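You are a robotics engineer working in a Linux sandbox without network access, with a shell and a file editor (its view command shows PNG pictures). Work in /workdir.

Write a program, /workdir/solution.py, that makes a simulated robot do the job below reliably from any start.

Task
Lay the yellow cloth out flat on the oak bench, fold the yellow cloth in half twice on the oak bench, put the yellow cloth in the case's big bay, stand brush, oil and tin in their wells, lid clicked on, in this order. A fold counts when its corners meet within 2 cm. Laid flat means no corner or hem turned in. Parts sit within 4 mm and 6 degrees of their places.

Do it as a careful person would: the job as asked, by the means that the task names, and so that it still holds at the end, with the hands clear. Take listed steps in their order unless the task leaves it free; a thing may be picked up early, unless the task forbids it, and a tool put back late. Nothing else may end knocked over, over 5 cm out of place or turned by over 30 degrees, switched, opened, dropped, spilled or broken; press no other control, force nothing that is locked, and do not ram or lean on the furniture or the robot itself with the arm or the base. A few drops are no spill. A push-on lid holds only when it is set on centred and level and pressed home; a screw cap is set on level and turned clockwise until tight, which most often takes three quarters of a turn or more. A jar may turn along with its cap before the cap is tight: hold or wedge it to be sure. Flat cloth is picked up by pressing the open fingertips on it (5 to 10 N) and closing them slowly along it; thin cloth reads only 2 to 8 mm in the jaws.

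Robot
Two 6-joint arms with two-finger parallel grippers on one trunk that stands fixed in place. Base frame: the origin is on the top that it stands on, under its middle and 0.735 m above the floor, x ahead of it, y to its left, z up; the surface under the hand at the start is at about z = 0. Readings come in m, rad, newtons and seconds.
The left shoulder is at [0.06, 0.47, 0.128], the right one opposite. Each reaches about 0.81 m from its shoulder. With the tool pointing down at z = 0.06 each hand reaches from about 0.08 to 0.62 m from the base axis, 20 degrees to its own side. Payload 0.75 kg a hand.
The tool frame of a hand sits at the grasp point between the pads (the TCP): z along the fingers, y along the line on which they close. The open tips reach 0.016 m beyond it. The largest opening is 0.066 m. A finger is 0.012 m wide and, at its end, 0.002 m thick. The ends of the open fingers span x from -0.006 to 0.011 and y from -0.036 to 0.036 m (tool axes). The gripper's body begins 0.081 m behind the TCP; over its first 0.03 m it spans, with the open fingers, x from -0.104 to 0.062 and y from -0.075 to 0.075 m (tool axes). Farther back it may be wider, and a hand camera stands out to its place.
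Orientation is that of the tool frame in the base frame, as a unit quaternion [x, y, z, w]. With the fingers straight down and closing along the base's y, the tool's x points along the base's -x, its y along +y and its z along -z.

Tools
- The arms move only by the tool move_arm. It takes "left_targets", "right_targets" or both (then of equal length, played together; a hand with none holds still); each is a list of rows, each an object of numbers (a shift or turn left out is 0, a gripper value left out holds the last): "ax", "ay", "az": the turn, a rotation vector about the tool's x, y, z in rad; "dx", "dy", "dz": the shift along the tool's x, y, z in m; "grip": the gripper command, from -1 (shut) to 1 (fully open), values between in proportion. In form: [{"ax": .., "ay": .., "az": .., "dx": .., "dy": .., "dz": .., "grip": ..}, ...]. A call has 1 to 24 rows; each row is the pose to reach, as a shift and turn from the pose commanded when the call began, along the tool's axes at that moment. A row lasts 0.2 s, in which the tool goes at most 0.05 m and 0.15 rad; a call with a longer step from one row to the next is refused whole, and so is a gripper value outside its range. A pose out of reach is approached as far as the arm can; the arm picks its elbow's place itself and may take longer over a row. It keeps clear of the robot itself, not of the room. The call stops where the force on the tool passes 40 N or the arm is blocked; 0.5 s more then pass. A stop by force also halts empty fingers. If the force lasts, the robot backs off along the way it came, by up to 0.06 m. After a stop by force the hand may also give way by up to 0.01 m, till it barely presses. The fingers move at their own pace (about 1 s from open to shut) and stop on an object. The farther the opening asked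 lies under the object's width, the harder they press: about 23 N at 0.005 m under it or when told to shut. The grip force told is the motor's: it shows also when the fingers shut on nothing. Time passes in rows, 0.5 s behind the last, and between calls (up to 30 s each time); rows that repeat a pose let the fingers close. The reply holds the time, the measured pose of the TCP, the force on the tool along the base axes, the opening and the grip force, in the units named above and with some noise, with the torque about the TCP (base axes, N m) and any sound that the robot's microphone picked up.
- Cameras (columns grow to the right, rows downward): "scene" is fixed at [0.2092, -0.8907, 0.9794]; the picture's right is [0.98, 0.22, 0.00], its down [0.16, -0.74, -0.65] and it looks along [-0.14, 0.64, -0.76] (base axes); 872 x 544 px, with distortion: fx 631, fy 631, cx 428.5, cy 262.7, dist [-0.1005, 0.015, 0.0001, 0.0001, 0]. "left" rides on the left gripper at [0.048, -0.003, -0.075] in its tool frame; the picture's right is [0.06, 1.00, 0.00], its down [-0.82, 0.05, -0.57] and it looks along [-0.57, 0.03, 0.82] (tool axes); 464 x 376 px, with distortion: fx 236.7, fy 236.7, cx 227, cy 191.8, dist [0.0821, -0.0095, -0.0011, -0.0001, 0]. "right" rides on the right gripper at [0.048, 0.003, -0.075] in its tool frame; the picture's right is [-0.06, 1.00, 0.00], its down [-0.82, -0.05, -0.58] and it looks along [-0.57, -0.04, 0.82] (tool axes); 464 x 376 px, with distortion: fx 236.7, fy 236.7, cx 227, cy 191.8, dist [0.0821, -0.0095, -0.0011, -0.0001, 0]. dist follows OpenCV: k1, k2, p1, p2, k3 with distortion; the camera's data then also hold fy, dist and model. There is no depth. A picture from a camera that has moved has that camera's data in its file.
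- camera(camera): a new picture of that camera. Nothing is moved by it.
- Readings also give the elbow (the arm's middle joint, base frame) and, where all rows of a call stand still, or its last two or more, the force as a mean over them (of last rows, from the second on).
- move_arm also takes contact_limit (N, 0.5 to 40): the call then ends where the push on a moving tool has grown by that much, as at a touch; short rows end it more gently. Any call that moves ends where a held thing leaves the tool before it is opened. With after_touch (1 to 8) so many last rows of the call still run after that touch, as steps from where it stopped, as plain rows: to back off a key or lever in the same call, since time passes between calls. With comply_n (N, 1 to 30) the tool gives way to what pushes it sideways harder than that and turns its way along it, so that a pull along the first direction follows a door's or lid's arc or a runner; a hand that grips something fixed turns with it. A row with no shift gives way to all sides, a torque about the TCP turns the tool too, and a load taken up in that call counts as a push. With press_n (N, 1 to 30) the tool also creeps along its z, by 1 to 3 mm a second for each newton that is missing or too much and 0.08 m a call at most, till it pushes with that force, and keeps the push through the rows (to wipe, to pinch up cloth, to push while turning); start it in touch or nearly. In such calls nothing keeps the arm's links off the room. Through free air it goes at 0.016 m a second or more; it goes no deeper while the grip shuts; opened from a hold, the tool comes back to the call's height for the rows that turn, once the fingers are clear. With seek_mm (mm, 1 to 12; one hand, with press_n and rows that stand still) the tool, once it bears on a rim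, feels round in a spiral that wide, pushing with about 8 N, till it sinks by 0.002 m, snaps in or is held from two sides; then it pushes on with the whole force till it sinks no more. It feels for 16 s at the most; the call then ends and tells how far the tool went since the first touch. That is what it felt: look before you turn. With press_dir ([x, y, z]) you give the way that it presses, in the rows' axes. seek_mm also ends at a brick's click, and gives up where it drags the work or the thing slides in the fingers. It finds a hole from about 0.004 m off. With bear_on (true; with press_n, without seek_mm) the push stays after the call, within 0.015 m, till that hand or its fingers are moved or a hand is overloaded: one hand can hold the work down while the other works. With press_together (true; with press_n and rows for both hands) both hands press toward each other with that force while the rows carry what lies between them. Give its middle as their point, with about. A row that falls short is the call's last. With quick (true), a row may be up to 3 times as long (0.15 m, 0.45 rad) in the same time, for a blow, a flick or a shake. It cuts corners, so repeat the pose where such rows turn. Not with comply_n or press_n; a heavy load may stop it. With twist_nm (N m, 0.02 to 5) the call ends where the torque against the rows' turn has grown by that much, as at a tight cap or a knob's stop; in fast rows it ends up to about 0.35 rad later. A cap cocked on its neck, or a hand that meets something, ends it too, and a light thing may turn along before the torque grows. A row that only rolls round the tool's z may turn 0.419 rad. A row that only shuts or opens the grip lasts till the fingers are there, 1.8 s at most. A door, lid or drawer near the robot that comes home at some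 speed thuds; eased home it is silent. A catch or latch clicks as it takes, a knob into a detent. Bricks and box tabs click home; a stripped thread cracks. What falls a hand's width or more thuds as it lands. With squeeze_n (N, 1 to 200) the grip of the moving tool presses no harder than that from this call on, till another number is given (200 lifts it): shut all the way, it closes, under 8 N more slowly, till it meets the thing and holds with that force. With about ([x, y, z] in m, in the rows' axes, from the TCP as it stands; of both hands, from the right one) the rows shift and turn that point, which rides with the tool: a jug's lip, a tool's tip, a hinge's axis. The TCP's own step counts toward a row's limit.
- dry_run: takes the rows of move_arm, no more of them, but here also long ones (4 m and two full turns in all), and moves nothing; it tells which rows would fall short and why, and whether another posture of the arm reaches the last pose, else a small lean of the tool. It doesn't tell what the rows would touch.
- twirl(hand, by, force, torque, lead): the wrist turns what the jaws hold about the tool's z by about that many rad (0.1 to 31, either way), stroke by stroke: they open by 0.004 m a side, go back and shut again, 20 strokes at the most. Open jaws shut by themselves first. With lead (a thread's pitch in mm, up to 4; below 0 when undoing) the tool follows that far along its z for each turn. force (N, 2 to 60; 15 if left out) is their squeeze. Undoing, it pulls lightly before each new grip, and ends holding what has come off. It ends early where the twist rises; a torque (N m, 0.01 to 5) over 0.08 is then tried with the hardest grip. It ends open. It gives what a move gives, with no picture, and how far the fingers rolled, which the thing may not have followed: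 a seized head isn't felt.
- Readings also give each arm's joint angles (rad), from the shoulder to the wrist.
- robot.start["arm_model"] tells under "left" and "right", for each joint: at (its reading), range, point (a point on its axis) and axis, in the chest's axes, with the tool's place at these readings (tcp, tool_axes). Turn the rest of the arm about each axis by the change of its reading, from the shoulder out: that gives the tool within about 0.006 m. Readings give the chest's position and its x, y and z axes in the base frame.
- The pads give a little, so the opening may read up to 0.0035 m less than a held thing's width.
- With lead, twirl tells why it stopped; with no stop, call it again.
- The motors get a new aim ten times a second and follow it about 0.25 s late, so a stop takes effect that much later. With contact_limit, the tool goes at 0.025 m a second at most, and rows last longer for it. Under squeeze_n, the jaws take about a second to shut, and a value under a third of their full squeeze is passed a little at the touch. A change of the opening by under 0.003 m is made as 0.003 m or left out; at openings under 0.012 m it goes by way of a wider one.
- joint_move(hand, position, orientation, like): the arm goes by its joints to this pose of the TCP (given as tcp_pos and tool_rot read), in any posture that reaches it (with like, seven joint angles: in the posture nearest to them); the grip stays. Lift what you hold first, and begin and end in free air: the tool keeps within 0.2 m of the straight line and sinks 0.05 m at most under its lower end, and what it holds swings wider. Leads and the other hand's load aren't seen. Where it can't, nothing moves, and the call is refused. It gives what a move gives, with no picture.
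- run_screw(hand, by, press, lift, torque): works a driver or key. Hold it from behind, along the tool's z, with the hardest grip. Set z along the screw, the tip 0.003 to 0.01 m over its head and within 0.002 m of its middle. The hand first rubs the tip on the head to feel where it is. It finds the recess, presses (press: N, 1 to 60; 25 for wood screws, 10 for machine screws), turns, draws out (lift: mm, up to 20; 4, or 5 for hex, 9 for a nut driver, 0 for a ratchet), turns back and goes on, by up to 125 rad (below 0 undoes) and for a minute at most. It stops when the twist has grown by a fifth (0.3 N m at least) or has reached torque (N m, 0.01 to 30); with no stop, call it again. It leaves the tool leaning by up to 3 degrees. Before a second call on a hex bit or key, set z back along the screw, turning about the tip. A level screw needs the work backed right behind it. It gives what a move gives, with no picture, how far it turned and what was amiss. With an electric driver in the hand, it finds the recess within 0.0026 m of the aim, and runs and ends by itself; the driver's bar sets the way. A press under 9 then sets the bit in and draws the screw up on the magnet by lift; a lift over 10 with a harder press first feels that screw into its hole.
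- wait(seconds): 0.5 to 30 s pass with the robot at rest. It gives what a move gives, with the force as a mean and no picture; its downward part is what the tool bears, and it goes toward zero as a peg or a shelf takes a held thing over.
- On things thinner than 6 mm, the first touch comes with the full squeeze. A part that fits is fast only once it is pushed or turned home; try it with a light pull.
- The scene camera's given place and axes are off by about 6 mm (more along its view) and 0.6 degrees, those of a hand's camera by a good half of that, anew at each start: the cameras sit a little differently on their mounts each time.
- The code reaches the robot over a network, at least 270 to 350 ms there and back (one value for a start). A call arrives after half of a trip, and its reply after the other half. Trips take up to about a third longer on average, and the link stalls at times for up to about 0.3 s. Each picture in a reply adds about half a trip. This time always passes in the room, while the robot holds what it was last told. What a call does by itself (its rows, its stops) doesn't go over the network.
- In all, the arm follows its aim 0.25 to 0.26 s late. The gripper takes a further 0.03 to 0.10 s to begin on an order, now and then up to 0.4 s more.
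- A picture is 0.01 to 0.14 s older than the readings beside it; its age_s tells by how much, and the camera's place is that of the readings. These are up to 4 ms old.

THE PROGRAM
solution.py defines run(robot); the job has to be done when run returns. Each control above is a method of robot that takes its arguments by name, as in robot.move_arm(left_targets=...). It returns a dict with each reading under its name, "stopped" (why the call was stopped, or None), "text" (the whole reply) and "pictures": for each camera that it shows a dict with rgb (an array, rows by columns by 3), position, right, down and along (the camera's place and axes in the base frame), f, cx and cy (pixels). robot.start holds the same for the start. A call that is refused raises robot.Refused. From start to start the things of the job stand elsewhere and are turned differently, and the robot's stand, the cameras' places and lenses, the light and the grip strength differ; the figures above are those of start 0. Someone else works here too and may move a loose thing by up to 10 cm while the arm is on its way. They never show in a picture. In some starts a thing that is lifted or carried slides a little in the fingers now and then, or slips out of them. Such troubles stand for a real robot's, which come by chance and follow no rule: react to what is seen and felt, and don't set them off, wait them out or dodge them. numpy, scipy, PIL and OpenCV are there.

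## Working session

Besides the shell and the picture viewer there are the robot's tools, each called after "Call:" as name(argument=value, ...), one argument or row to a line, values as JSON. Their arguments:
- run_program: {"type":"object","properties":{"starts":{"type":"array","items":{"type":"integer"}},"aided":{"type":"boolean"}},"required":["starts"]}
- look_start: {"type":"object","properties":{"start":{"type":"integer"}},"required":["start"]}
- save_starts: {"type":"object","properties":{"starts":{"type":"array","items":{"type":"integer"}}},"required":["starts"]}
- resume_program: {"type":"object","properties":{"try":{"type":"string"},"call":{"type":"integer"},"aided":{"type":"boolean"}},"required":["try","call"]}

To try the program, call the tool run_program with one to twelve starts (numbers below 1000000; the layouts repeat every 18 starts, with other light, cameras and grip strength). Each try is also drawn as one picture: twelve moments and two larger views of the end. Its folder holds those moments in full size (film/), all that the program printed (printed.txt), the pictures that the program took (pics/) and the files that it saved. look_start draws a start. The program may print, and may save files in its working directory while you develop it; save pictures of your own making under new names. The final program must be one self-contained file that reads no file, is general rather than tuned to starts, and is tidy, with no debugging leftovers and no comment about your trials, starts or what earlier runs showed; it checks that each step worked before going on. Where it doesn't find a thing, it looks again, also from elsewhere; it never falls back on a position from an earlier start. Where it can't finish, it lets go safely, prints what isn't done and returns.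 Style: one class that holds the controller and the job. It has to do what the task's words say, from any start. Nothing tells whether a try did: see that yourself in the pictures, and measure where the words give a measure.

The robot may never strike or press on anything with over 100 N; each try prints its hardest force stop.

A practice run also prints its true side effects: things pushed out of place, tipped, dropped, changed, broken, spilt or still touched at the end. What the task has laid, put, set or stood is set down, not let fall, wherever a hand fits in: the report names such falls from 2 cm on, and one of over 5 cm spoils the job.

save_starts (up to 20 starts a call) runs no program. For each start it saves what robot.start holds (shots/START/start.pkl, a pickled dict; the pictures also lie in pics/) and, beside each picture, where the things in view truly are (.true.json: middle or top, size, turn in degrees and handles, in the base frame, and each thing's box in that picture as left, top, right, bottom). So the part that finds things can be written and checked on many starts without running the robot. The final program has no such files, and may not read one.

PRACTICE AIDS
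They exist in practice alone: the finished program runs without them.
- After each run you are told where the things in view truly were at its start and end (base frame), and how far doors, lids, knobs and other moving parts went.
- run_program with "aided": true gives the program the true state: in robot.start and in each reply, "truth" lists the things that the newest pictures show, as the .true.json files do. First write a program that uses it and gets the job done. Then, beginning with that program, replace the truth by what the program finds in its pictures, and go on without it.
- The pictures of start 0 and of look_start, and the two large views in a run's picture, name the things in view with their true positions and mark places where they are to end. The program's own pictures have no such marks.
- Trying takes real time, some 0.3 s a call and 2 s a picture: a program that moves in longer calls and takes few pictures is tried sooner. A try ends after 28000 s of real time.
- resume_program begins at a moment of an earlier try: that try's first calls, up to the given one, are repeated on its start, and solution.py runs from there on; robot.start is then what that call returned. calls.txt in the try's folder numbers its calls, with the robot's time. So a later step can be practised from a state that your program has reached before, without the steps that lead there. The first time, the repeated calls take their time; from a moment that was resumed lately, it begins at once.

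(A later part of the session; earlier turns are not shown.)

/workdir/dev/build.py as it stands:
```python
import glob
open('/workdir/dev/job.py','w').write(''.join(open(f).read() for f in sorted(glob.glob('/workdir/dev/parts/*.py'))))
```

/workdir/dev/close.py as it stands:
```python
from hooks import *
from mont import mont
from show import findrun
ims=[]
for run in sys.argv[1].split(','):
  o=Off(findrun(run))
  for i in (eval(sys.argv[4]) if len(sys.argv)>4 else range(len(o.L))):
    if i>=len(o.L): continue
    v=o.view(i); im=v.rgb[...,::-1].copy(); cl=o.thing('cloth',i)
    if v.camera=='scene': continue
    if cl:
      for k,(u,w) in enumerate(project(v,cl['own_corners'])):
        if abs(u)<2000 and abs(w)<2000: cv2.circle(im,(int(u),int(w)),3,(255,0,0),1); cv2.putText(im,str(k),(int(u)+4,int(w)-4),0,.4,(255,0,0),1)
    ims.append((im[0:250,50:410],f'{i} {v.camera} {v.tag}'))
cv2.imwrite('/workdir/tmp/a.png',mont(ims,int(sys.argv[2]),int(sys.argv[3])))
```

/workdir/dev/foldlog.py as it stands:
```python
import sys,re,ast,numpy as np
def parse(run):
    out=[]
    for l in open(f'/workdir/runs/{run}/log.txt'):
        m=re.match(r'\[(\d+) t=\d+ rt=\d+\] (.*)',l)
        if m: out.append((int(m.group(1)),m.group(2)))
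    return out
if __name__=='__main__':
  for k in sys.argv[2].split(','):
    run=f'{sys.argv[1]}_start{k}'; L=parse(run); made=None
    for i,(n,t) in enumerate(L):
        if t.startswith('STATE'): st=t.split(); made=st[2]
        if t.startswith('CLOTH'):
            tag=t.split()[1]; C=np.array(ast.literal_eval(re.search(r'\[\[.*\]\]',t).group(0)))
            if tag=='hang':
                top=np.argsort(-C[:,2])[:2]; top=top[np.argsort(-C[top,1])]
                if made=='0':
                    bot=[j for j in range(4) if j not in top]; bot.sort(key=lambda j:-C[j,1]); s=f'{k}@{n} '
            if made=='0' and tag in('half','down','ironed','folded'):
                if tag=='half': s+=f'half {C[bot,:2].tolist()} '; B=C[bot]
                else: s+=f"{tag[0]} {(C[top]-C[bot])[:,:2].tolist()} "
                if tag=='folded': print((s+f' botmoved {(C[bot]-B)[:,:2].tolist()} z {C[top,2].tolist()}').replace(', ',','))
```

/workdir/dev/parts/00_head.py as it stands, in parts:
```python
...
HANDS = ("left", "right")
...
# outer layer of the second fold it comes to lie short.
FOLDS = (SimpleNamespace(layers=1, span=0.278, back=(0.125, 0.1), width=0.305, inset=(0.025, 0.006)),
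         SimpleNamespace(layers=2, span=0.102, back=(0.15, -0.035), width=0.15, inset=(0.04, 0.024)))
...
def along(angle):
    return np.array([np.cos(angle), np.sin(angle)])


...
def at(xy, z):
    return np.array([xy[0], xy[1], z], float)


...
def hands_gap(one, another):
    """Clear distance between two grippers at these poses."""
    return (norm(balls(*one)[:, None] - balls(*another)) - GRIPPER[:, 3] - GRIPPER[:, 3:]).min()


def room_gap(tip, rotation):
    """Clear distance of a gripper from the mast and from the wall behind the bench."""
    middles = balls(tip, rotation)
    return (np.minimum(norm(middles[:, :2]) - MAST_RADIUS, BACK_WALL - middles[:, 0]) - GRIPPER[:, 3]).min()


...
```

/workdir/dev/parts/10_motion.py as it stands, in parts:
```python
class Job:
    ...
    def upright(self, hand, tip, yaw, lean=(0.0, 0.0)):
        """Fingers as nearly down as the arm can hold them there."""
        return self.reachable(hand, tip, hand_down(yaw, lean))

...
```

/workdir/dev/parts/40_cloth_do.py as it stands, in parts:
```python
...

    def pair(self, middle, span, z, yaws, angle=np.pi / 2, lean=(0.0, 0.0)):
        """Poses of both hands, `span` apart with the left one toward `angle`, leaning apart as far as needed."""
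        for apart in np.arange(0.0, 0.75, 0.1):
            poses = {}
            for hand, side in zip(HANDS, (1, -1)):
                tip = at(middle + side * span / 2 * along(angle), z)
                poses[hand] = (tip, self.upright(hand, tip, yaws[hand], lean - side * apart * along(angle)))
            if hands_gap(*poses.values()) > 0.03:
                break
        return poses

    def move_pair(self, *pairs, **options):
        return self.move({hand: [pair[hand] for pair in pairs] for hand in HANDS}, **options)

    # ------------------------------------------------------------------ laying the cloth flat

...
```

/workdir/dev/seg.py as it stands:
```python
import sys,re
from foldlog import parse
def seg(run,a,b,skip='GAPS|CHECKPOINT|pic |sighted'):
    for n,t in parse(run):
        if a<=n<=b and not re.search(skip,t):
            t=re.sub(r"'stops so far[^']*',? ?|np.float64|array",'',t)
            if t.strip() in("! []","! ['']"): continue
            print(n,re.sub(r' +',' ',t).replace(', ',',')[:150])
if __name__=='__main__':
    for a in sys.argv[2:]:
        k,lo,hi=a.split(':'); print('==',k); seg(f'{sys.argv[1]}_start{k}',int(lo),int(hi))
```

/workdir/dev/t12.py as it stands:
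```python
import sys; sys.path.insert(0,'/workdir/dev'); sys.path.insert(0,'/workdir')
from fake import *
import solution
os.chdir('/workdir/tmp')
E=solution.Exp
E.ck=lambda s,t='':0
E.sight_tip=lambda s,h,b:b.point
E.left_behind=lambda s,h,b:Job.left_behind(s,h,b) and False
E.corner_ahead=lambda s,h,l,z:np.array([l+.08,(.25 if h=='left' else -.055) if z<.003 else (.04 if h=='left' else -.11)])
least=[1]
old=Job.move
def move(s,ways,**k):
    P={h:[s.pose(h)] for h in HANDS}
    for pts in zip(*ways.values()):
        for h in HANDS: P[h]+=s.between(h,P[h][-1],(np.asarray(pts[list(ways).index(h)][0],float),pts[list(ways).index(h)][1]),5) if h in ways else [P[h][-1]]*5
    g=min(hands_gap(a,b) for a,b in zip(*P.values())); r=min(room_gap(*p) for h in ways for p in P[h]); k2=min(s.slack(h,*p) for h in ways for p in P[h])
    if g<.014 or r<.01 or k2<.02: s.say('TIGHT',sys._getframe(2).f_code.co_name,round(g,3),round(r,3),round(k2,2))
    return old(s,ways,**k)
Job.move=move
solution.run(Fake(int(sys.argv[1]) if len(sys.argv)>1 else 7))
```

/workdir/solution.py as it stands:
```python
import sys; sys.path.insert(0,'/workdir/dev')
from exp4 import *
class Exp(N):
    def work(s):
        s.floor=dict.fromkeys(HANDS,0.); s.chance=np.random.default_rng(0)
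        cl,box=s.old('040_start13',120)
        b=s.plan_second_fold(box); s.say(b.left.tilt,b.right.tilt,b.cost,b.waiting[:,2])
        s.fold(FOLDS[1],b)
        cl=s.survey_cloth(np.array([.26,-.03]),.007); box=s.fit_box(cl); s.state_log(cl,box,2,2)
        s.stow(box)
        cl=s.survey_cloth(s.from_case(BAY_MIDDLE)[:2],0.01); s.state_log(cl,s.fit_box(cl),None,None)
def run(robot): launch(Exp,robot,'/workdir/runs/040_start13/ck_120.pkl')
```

```bash
cd /workdir && python3 - <<'E'
s=open('dev/t12.py').read()
s=s.replace("solution.run(Fake","""oi=E.work
def work(s):
    for h in HANDS:
        p,R=s.arms[h].command; s.robot.r[h+'_tcp_pos']=p; s.robot.r[h+'_tool_rot']=Rotation.from_matrix(R).as_quat()
    s.reading=dict(s.robot.r); oi(s)
E.work=work
solution.run(Fake""")
open('dev/t12.py','w').write(s)
E
python3 dev/t12.py 13;  grep -v "! \[''\]" tmp/log.txt | grep -v "pic \|CLOTH\|GAPS" | cut -c1-170 | head -20
```

```text
[120 t=0 rt=1] -0.15 0.15 0.45 [-0.2435 -0.6367 -0.7317]
[121 t=5 rt=1] sighted left [0. 0.]
[123 t=12 rt=1] closed left [ 0.3275 -0.013   0.0085] off [-1.  27.5 -0.5] F [-0.3, 0.4, 0.7] open 0.002 0.0
[124 t=13 rt=1] pinch left [ 0.3305 -0.0594] yaw -3.04 tilt -0.15 extra 0.0 True 0.002
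[126 t=20 rt=1] sighted right [0. 0.]
[128 t=27 rt=1] closed right [ 0.2261 -0.024   0.0104] off [-1.  27.2  1.4] F [-0.1, 0.5, -1.1] open 0.002 0.1
[129 t=28 rt=1] pinch right [ 0.2291 -0.0701] yaw 0.11 tilt 0.15 extra 0.0 True 0.002
[129 t=28 rt=1] TIGHT took_all 0.008 0.007 0.12
[131 t=30 rt=1] left behind left 0.0 0.0
[132 t=30 rt=1] left behind right 0.0 0.0
[132 t=30 rt=1] TIGHT hang 0.031 -0.0 0.11
[138 t=46 rt=1]  left [0.2914 0.0148 0.0169] off [ 1.4 -1.2  0.9] F [-0.3, 0.4, 0.7] open 0.002 0.0
[138 t=46 rt=1]  right [ 0.2918 -0.0847  0.0169] off [1.8 1.3 0.9] F [-0.1, 0.5, -1.1] open 0.002 0.1
[159 t=80 rt=4] STATE seen 2 made 2 area 0.0266 open 0.3 ([147, 271, 123, 173], 44, [5, 33, 24, 7], [3.0, 2.8, 2.9, 2.1])
[161 t=89 rt=4] sighted right [0. 0.]
[163 t=95 rt=4] closed right [ 0.1841 -0.0483  0.0093] off [ 0.3 27.9 -1.7] F [-0.1, 0.5, -1.1] open 0.002 0.1
[164 t=97 rt=4] pinch right [ 0.1838 -0.0952] yaw 0.0 tilt 0.0 extra 0.0 True 0.002
[166 t=98 rt=4] left behind right 0.0 0.0
[183 t=119 rt=7] STATE seen None made None area 0.0266 open 0.3 ([145, 272, 121, 175], 44, [4, 34, 23, 6], [3.0, 2.6, 2.8, 1.9])
[183 t=119 rt=7] END
```

```bash
cd /workdir && cat > dev/ed.py <<'E'
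def sub(p,pairs):
    p='/workdir/dev/parts/'+p; s=open(p).read()
    for a,b in pairs:
        assert s.count(a)==1,(p,a,s.count(a))
        s=s.replace(a,b)
    open(p,'w').write(s)
def between(p,start,end,new):
    p='/workdir/dev/parts/'+p; s=open(p).read(); i=s.index(start); j=s.index(end,i) if end else len(s)
    open(p,'w').write(s[:i]+new+s[j:])
H,MO,CA,SEE,DO,FO,TS,TD,WK='00_head.py','10_motion.py','20_calib.py','30_cloth_see.py','40_cloth_do.py','45_fold.py','50_things_see.py','60_things_do.py','90_work.py'
E
cd dev; python3 - <<'E'
from ed import *
between(DO,'    def pair(','    def move_pair','''    def pair(self, middle, span, z, yaws, angle=np.pi / 2, lean=(0.0, 0.0)):
        """Poses of both hands, `span` apart with the left one toward `angle`, leaning apart as far as needed."""
        best = (-np.inf, None)
        for apart, both in product(np.arange(0.0, 0.75, 0.07), (0.0, 0.1, 0.2)):
            poses = {}
            for hand, side in zip(HANDS, (1, -1)):
                tip = at(middle + side * span / 2 * along(angle), z)
                poses[hand] = (tip, self.upright(hand, tip, yaws[hand], lean - (both + side * apart) * along(angle)))
            gap = min(hands_gap(*poses.values()) - 0.025, *(room_gap(*pose) - 0.015 for pose in poses.values()))
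            best = max(best, (gap - 0.01 * apart, poses), key=lambda entry: entry[0])
            if gap > 0:
                return poses
        return best[1]

''')
sub(H,[("back=(0.125, 0.1)","back=(0.145, 0.11)")])
E
cd ..; python3 dev/build.py; python3 dev/t12.py 13;  grep -v "! \[''\]" tmp/log.txt | grep "TIGHT\|END\|Error" | cut -c1-170 | head -20
```

```text
[183 t=119 rt=7] END
```

Call:
resume_program(
  try="040_start13",
  call=120,
  aided=true,
)

```text
start 13: the program ran to its end; ended at 381 s after 50 calls; force stops 0; side effects: none; picture: runs/044_start13/film.png
truly, at the start (base frame, m): yellow cloth middle [0.238, 0.033, 0.016], its own corners [[0.206, 0.069, 0.001], [0.161, -0.026, 0.001], [0.299, -0.038, 0.001], [0.265, 0.174, 0.002]], 30% lying open; oak bench top [0.225, 0.035, 0.0], turned -90.0 degrees; small wax tin middle [-0.005, 0.255, 0.013], turned 74.0 degrees; small oil bottle middle [0.24, 0.317, 0.04], turned -78.0 degrees; round polish brush middle [0.412, 0.261, 0.032], turned -137.0 degrees; small wax tin lid middle [0.277, 0.457, 0.006], turned 69.0 degrees; small carton of corners middle [0.59, -0.481, 0.025], turned -86.0 degrees; small carton of zip pulls middle [0.59, -0.403, 0.029], turned -90.0 degrees; small carton of sliders middle [0.59, -0.325, 0.033], turned -93.0 degrees; care case middle [0.24, -0.29, 0.016], turned -90.0 degrees; small carton of toggles middle [0.59, 0.331, 0.025], turned -85.0 degrees; small carton of clasps middle [0.59, 0.409, 0.029], turned -93.0 degrees
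truly, at the end (base frame, m): yellow cloth middle [0.195, -0.059, 0.01], its own corners [[0.171, 0.038, 0.001], [0.16, 0.048, 0.017], [0.331, -0.048, 0.001], [0.328, -0.026, 0.003]], 28% lying open; oak bench top [0.225, 0.035, 0.0], turned -90.0 degrees; case's big bay top [0.287, -0.29, 0.005], turned -90.0 degrees; small wax tin middle [-0.005, 0.255, 0.013], turned 74.0 degrees; small oil bottle middle [0.24, 0.317, 0.04], turned -78.0 degrees; round polish brush middle [0.412, 0.261, 0.032], turned -137.0 degrees; small wax tin lid middle [0.277, 0.457, 0.006], turned 69.0 degrees; care case middle [0.24, -0.29, 0.016], turned -90.0 degrees; small carton of sliders middle [0.59, -0.325, 0.033], turned -93.0 degrees; small carton of zip pulls middle [0.59, -0.403, 0.029], turned -90.0 degrees; small carton of corners middle [0.59, -0.481, 0.025], turned -86.0 degrees
```

```bash
cd /workdir/dev; python3 seg.py 044 13:0:400; python3 close.py 13 5 360
```

```text
== 13
120 -0.15 0.15 0.45 [-0.2435 -0.6367 -0.7317]
124 closed left [ 0.3243 -0.0173 0.0054] off [-4.5 26.2 -3.6] F [5.2,-14.6,11.6] open 0.0071 20.6
125 pinch left [ 0.3308 -0.0624] yaw -3.04 tilt -0.15 extra 0.0 True 0.0028
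130 closed right [ 0.2256 -0.0016 0.0066] off [-1.7 23.5 -2.4] F [-1.8,-11.3,11.1] open 0.0069 19.4
131 pinch right [ 0.2293 -0.044 ] yaw 0.11 tilt 0.15 extra 0.0 True 0.0069
132 CLOTH raised [[337,2,44],[356,13,65],[316,245,4],[327,241,1]] 0.39 0.083
133 left behind left 1.0 0.0
134 left behind right 1.0 0.0
135 CLOTH hang [[449,25,322],[435,42,341],[466,-49,67],[480,-37,65]] 0.09 0.358
139 corner left [0.3229 0.0049] True 1.9538835864328954
140 CLOTH half [[185,28,132],[173,43,155],[329,-13,1],[325,2,5]] 0.19 0.169
145 corner left [ 0.327 -0.0044] True 1.9779046034144243
146 CLOTH half [[187,27,127],[176,42,150],[338,-28,1],[330,-8,4]] 0.2 0.168
151 corner left [ 0.3223 -0.0017] True 1.910126981394993
152 corner right [ 0.3293 -0.0472] True 1.521250886190692
152 CLOTH half [[186,25,128],[175,40,152],[333,-26,1],[326,-5,3]] 0.2 0.164
162 CLOTH survey [[171,38,1],[160,48,17],[331,-48,1],[328,-26,3]] 0.28 0.035
162 STATE seen 2 made 2 area 0.0261 open 0.28 ([165,204,87,218],20,[4,9,10,4],[2.5,2.3,2.6,2.4])
170 CLOTH survey [[171,38,1],[160,48,17],[331,-48,1],[328,-26,3]] 0.28 0.035
170 STATE seen None made None area 0.0262 open 0.28 ([200,96,215,161],22,[11,13,4,4],[2.4,2.8,2.5,2.6])
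170 END
```

View /workdir/tmp/a.png

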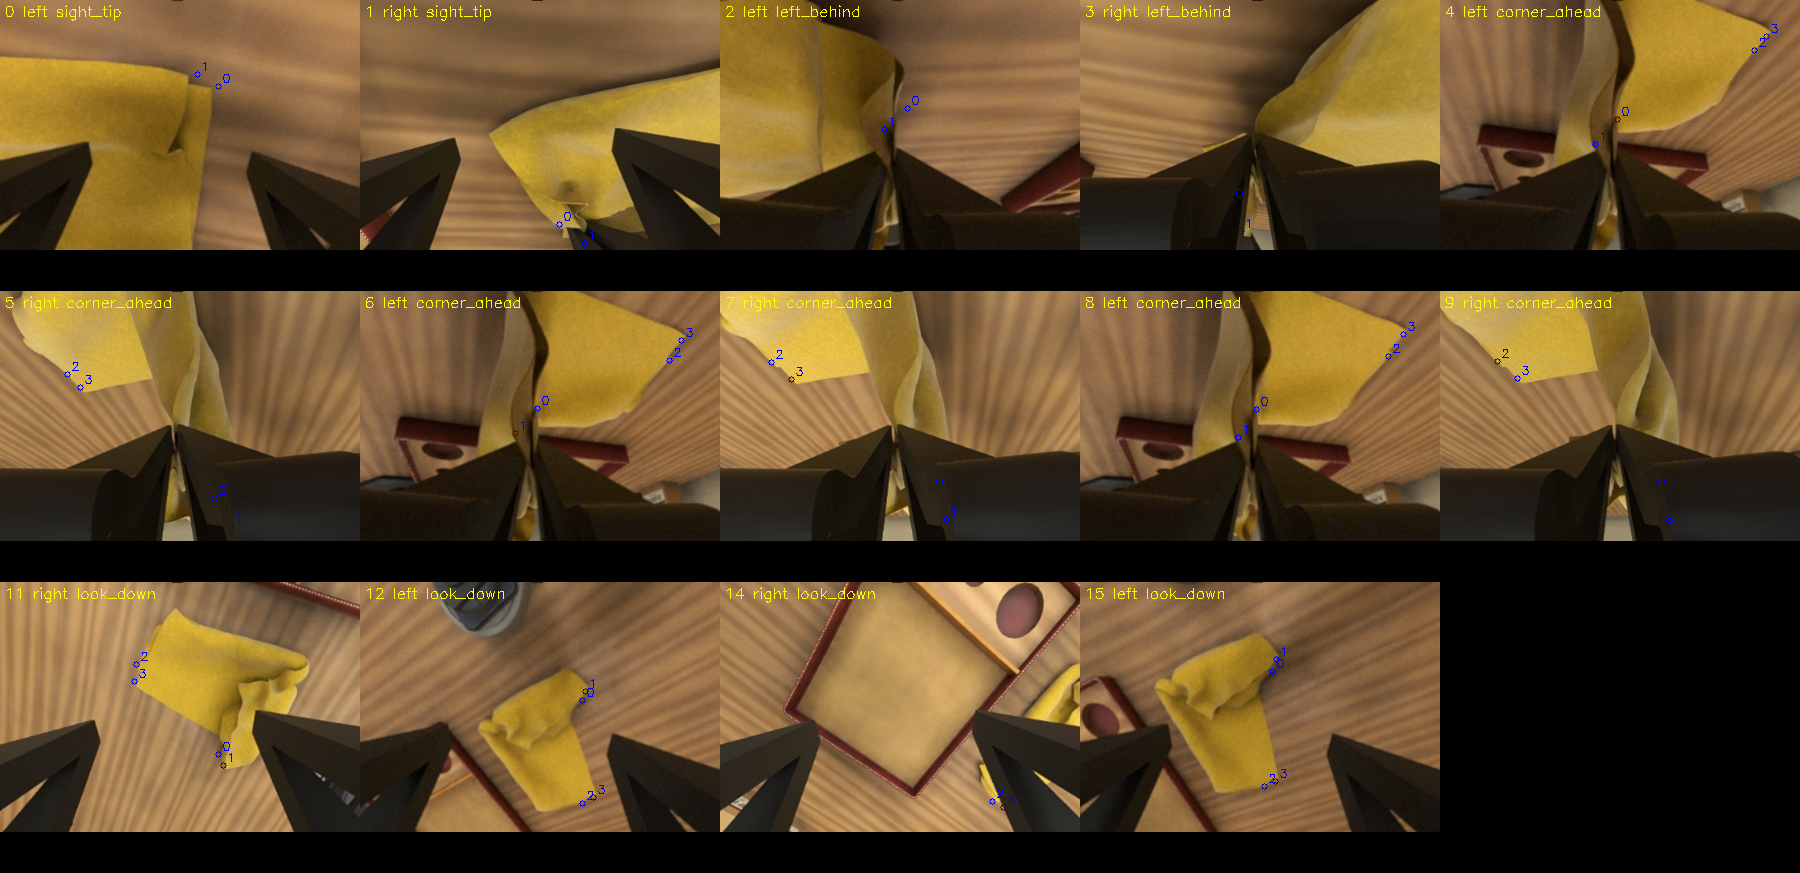

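```bash
cd /workdir; ls; ls dev dev/parts; wc -l dev/parts/*; cat solution.py
```

```text
cache
dev
pics
runs
shots
solution.py
start0
tmp
dev:
__pycache__
build.py
cam.py
casefit.py
close.py
ed.py
exp.py
exp2.py
exp3.py
exp4.py
fake.py
foldlog.py
hooks.py
job.py
kin.py
kinks.py
lg.sh
lib.py
maps.py
mont.py
parts
parts_040
parts_old1
seg.py
show.py
t1.py
t10.py
t11.py
t12.py
t13.py
t14.py
t15.py
t2.py
t3.py
t4.py
t5.py
t6.py
t7.py
t8.py
t9.py
zoom.py

dev/parts:
00_head.py
10_motion.py
20_calib.py
30_cloth_see.py
40_cloth_do.py
45_fold.py
60_things_do.py
90_work.py
  255 dev/parts/00_head.py
  303 dev/parts/10_motion.py
  280 dev/parts/20_calib.py
  108 dev/parts/30_cloth_see.py
  272 dev/parts/40_cloth_do.py
  157 dev/parts/45_fold.py
  111 dev/parts/60_things_do.py
    3 dev/parts/90_work.py
 1489 total
import sys; sys.path.insert(0,'/workdir/dev')
from exp4 import *
class Exp(N):
    def work(s):
        s.floor=dict.fromkeys(HANDS,0.); s.chance=np.random.default_rng(0)
        cl,box=s.old('040_start13',120)
        b=s.plan_second_fold(box); s.say(b.left.tilt,b.right.tilt,b.cost,b.waiting[:,2])
        s.fold(FOLDS[1],b)
        cl=s.survey_cloth(np.array([.26,-.03]),.007); box=s.fit_box(cl); s.state_log(cl,box,2,2)
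        s.stow(box)
        cl=s.survey_cloth(s.from_case(BAY_MIDDLE)[:2],0.01); s.state_log(cl,s.fit_box(cl),None,None)
def run(robot): launch(Exp,robot,'/workdir/runs/040_start13/ck_120.pkl')
```

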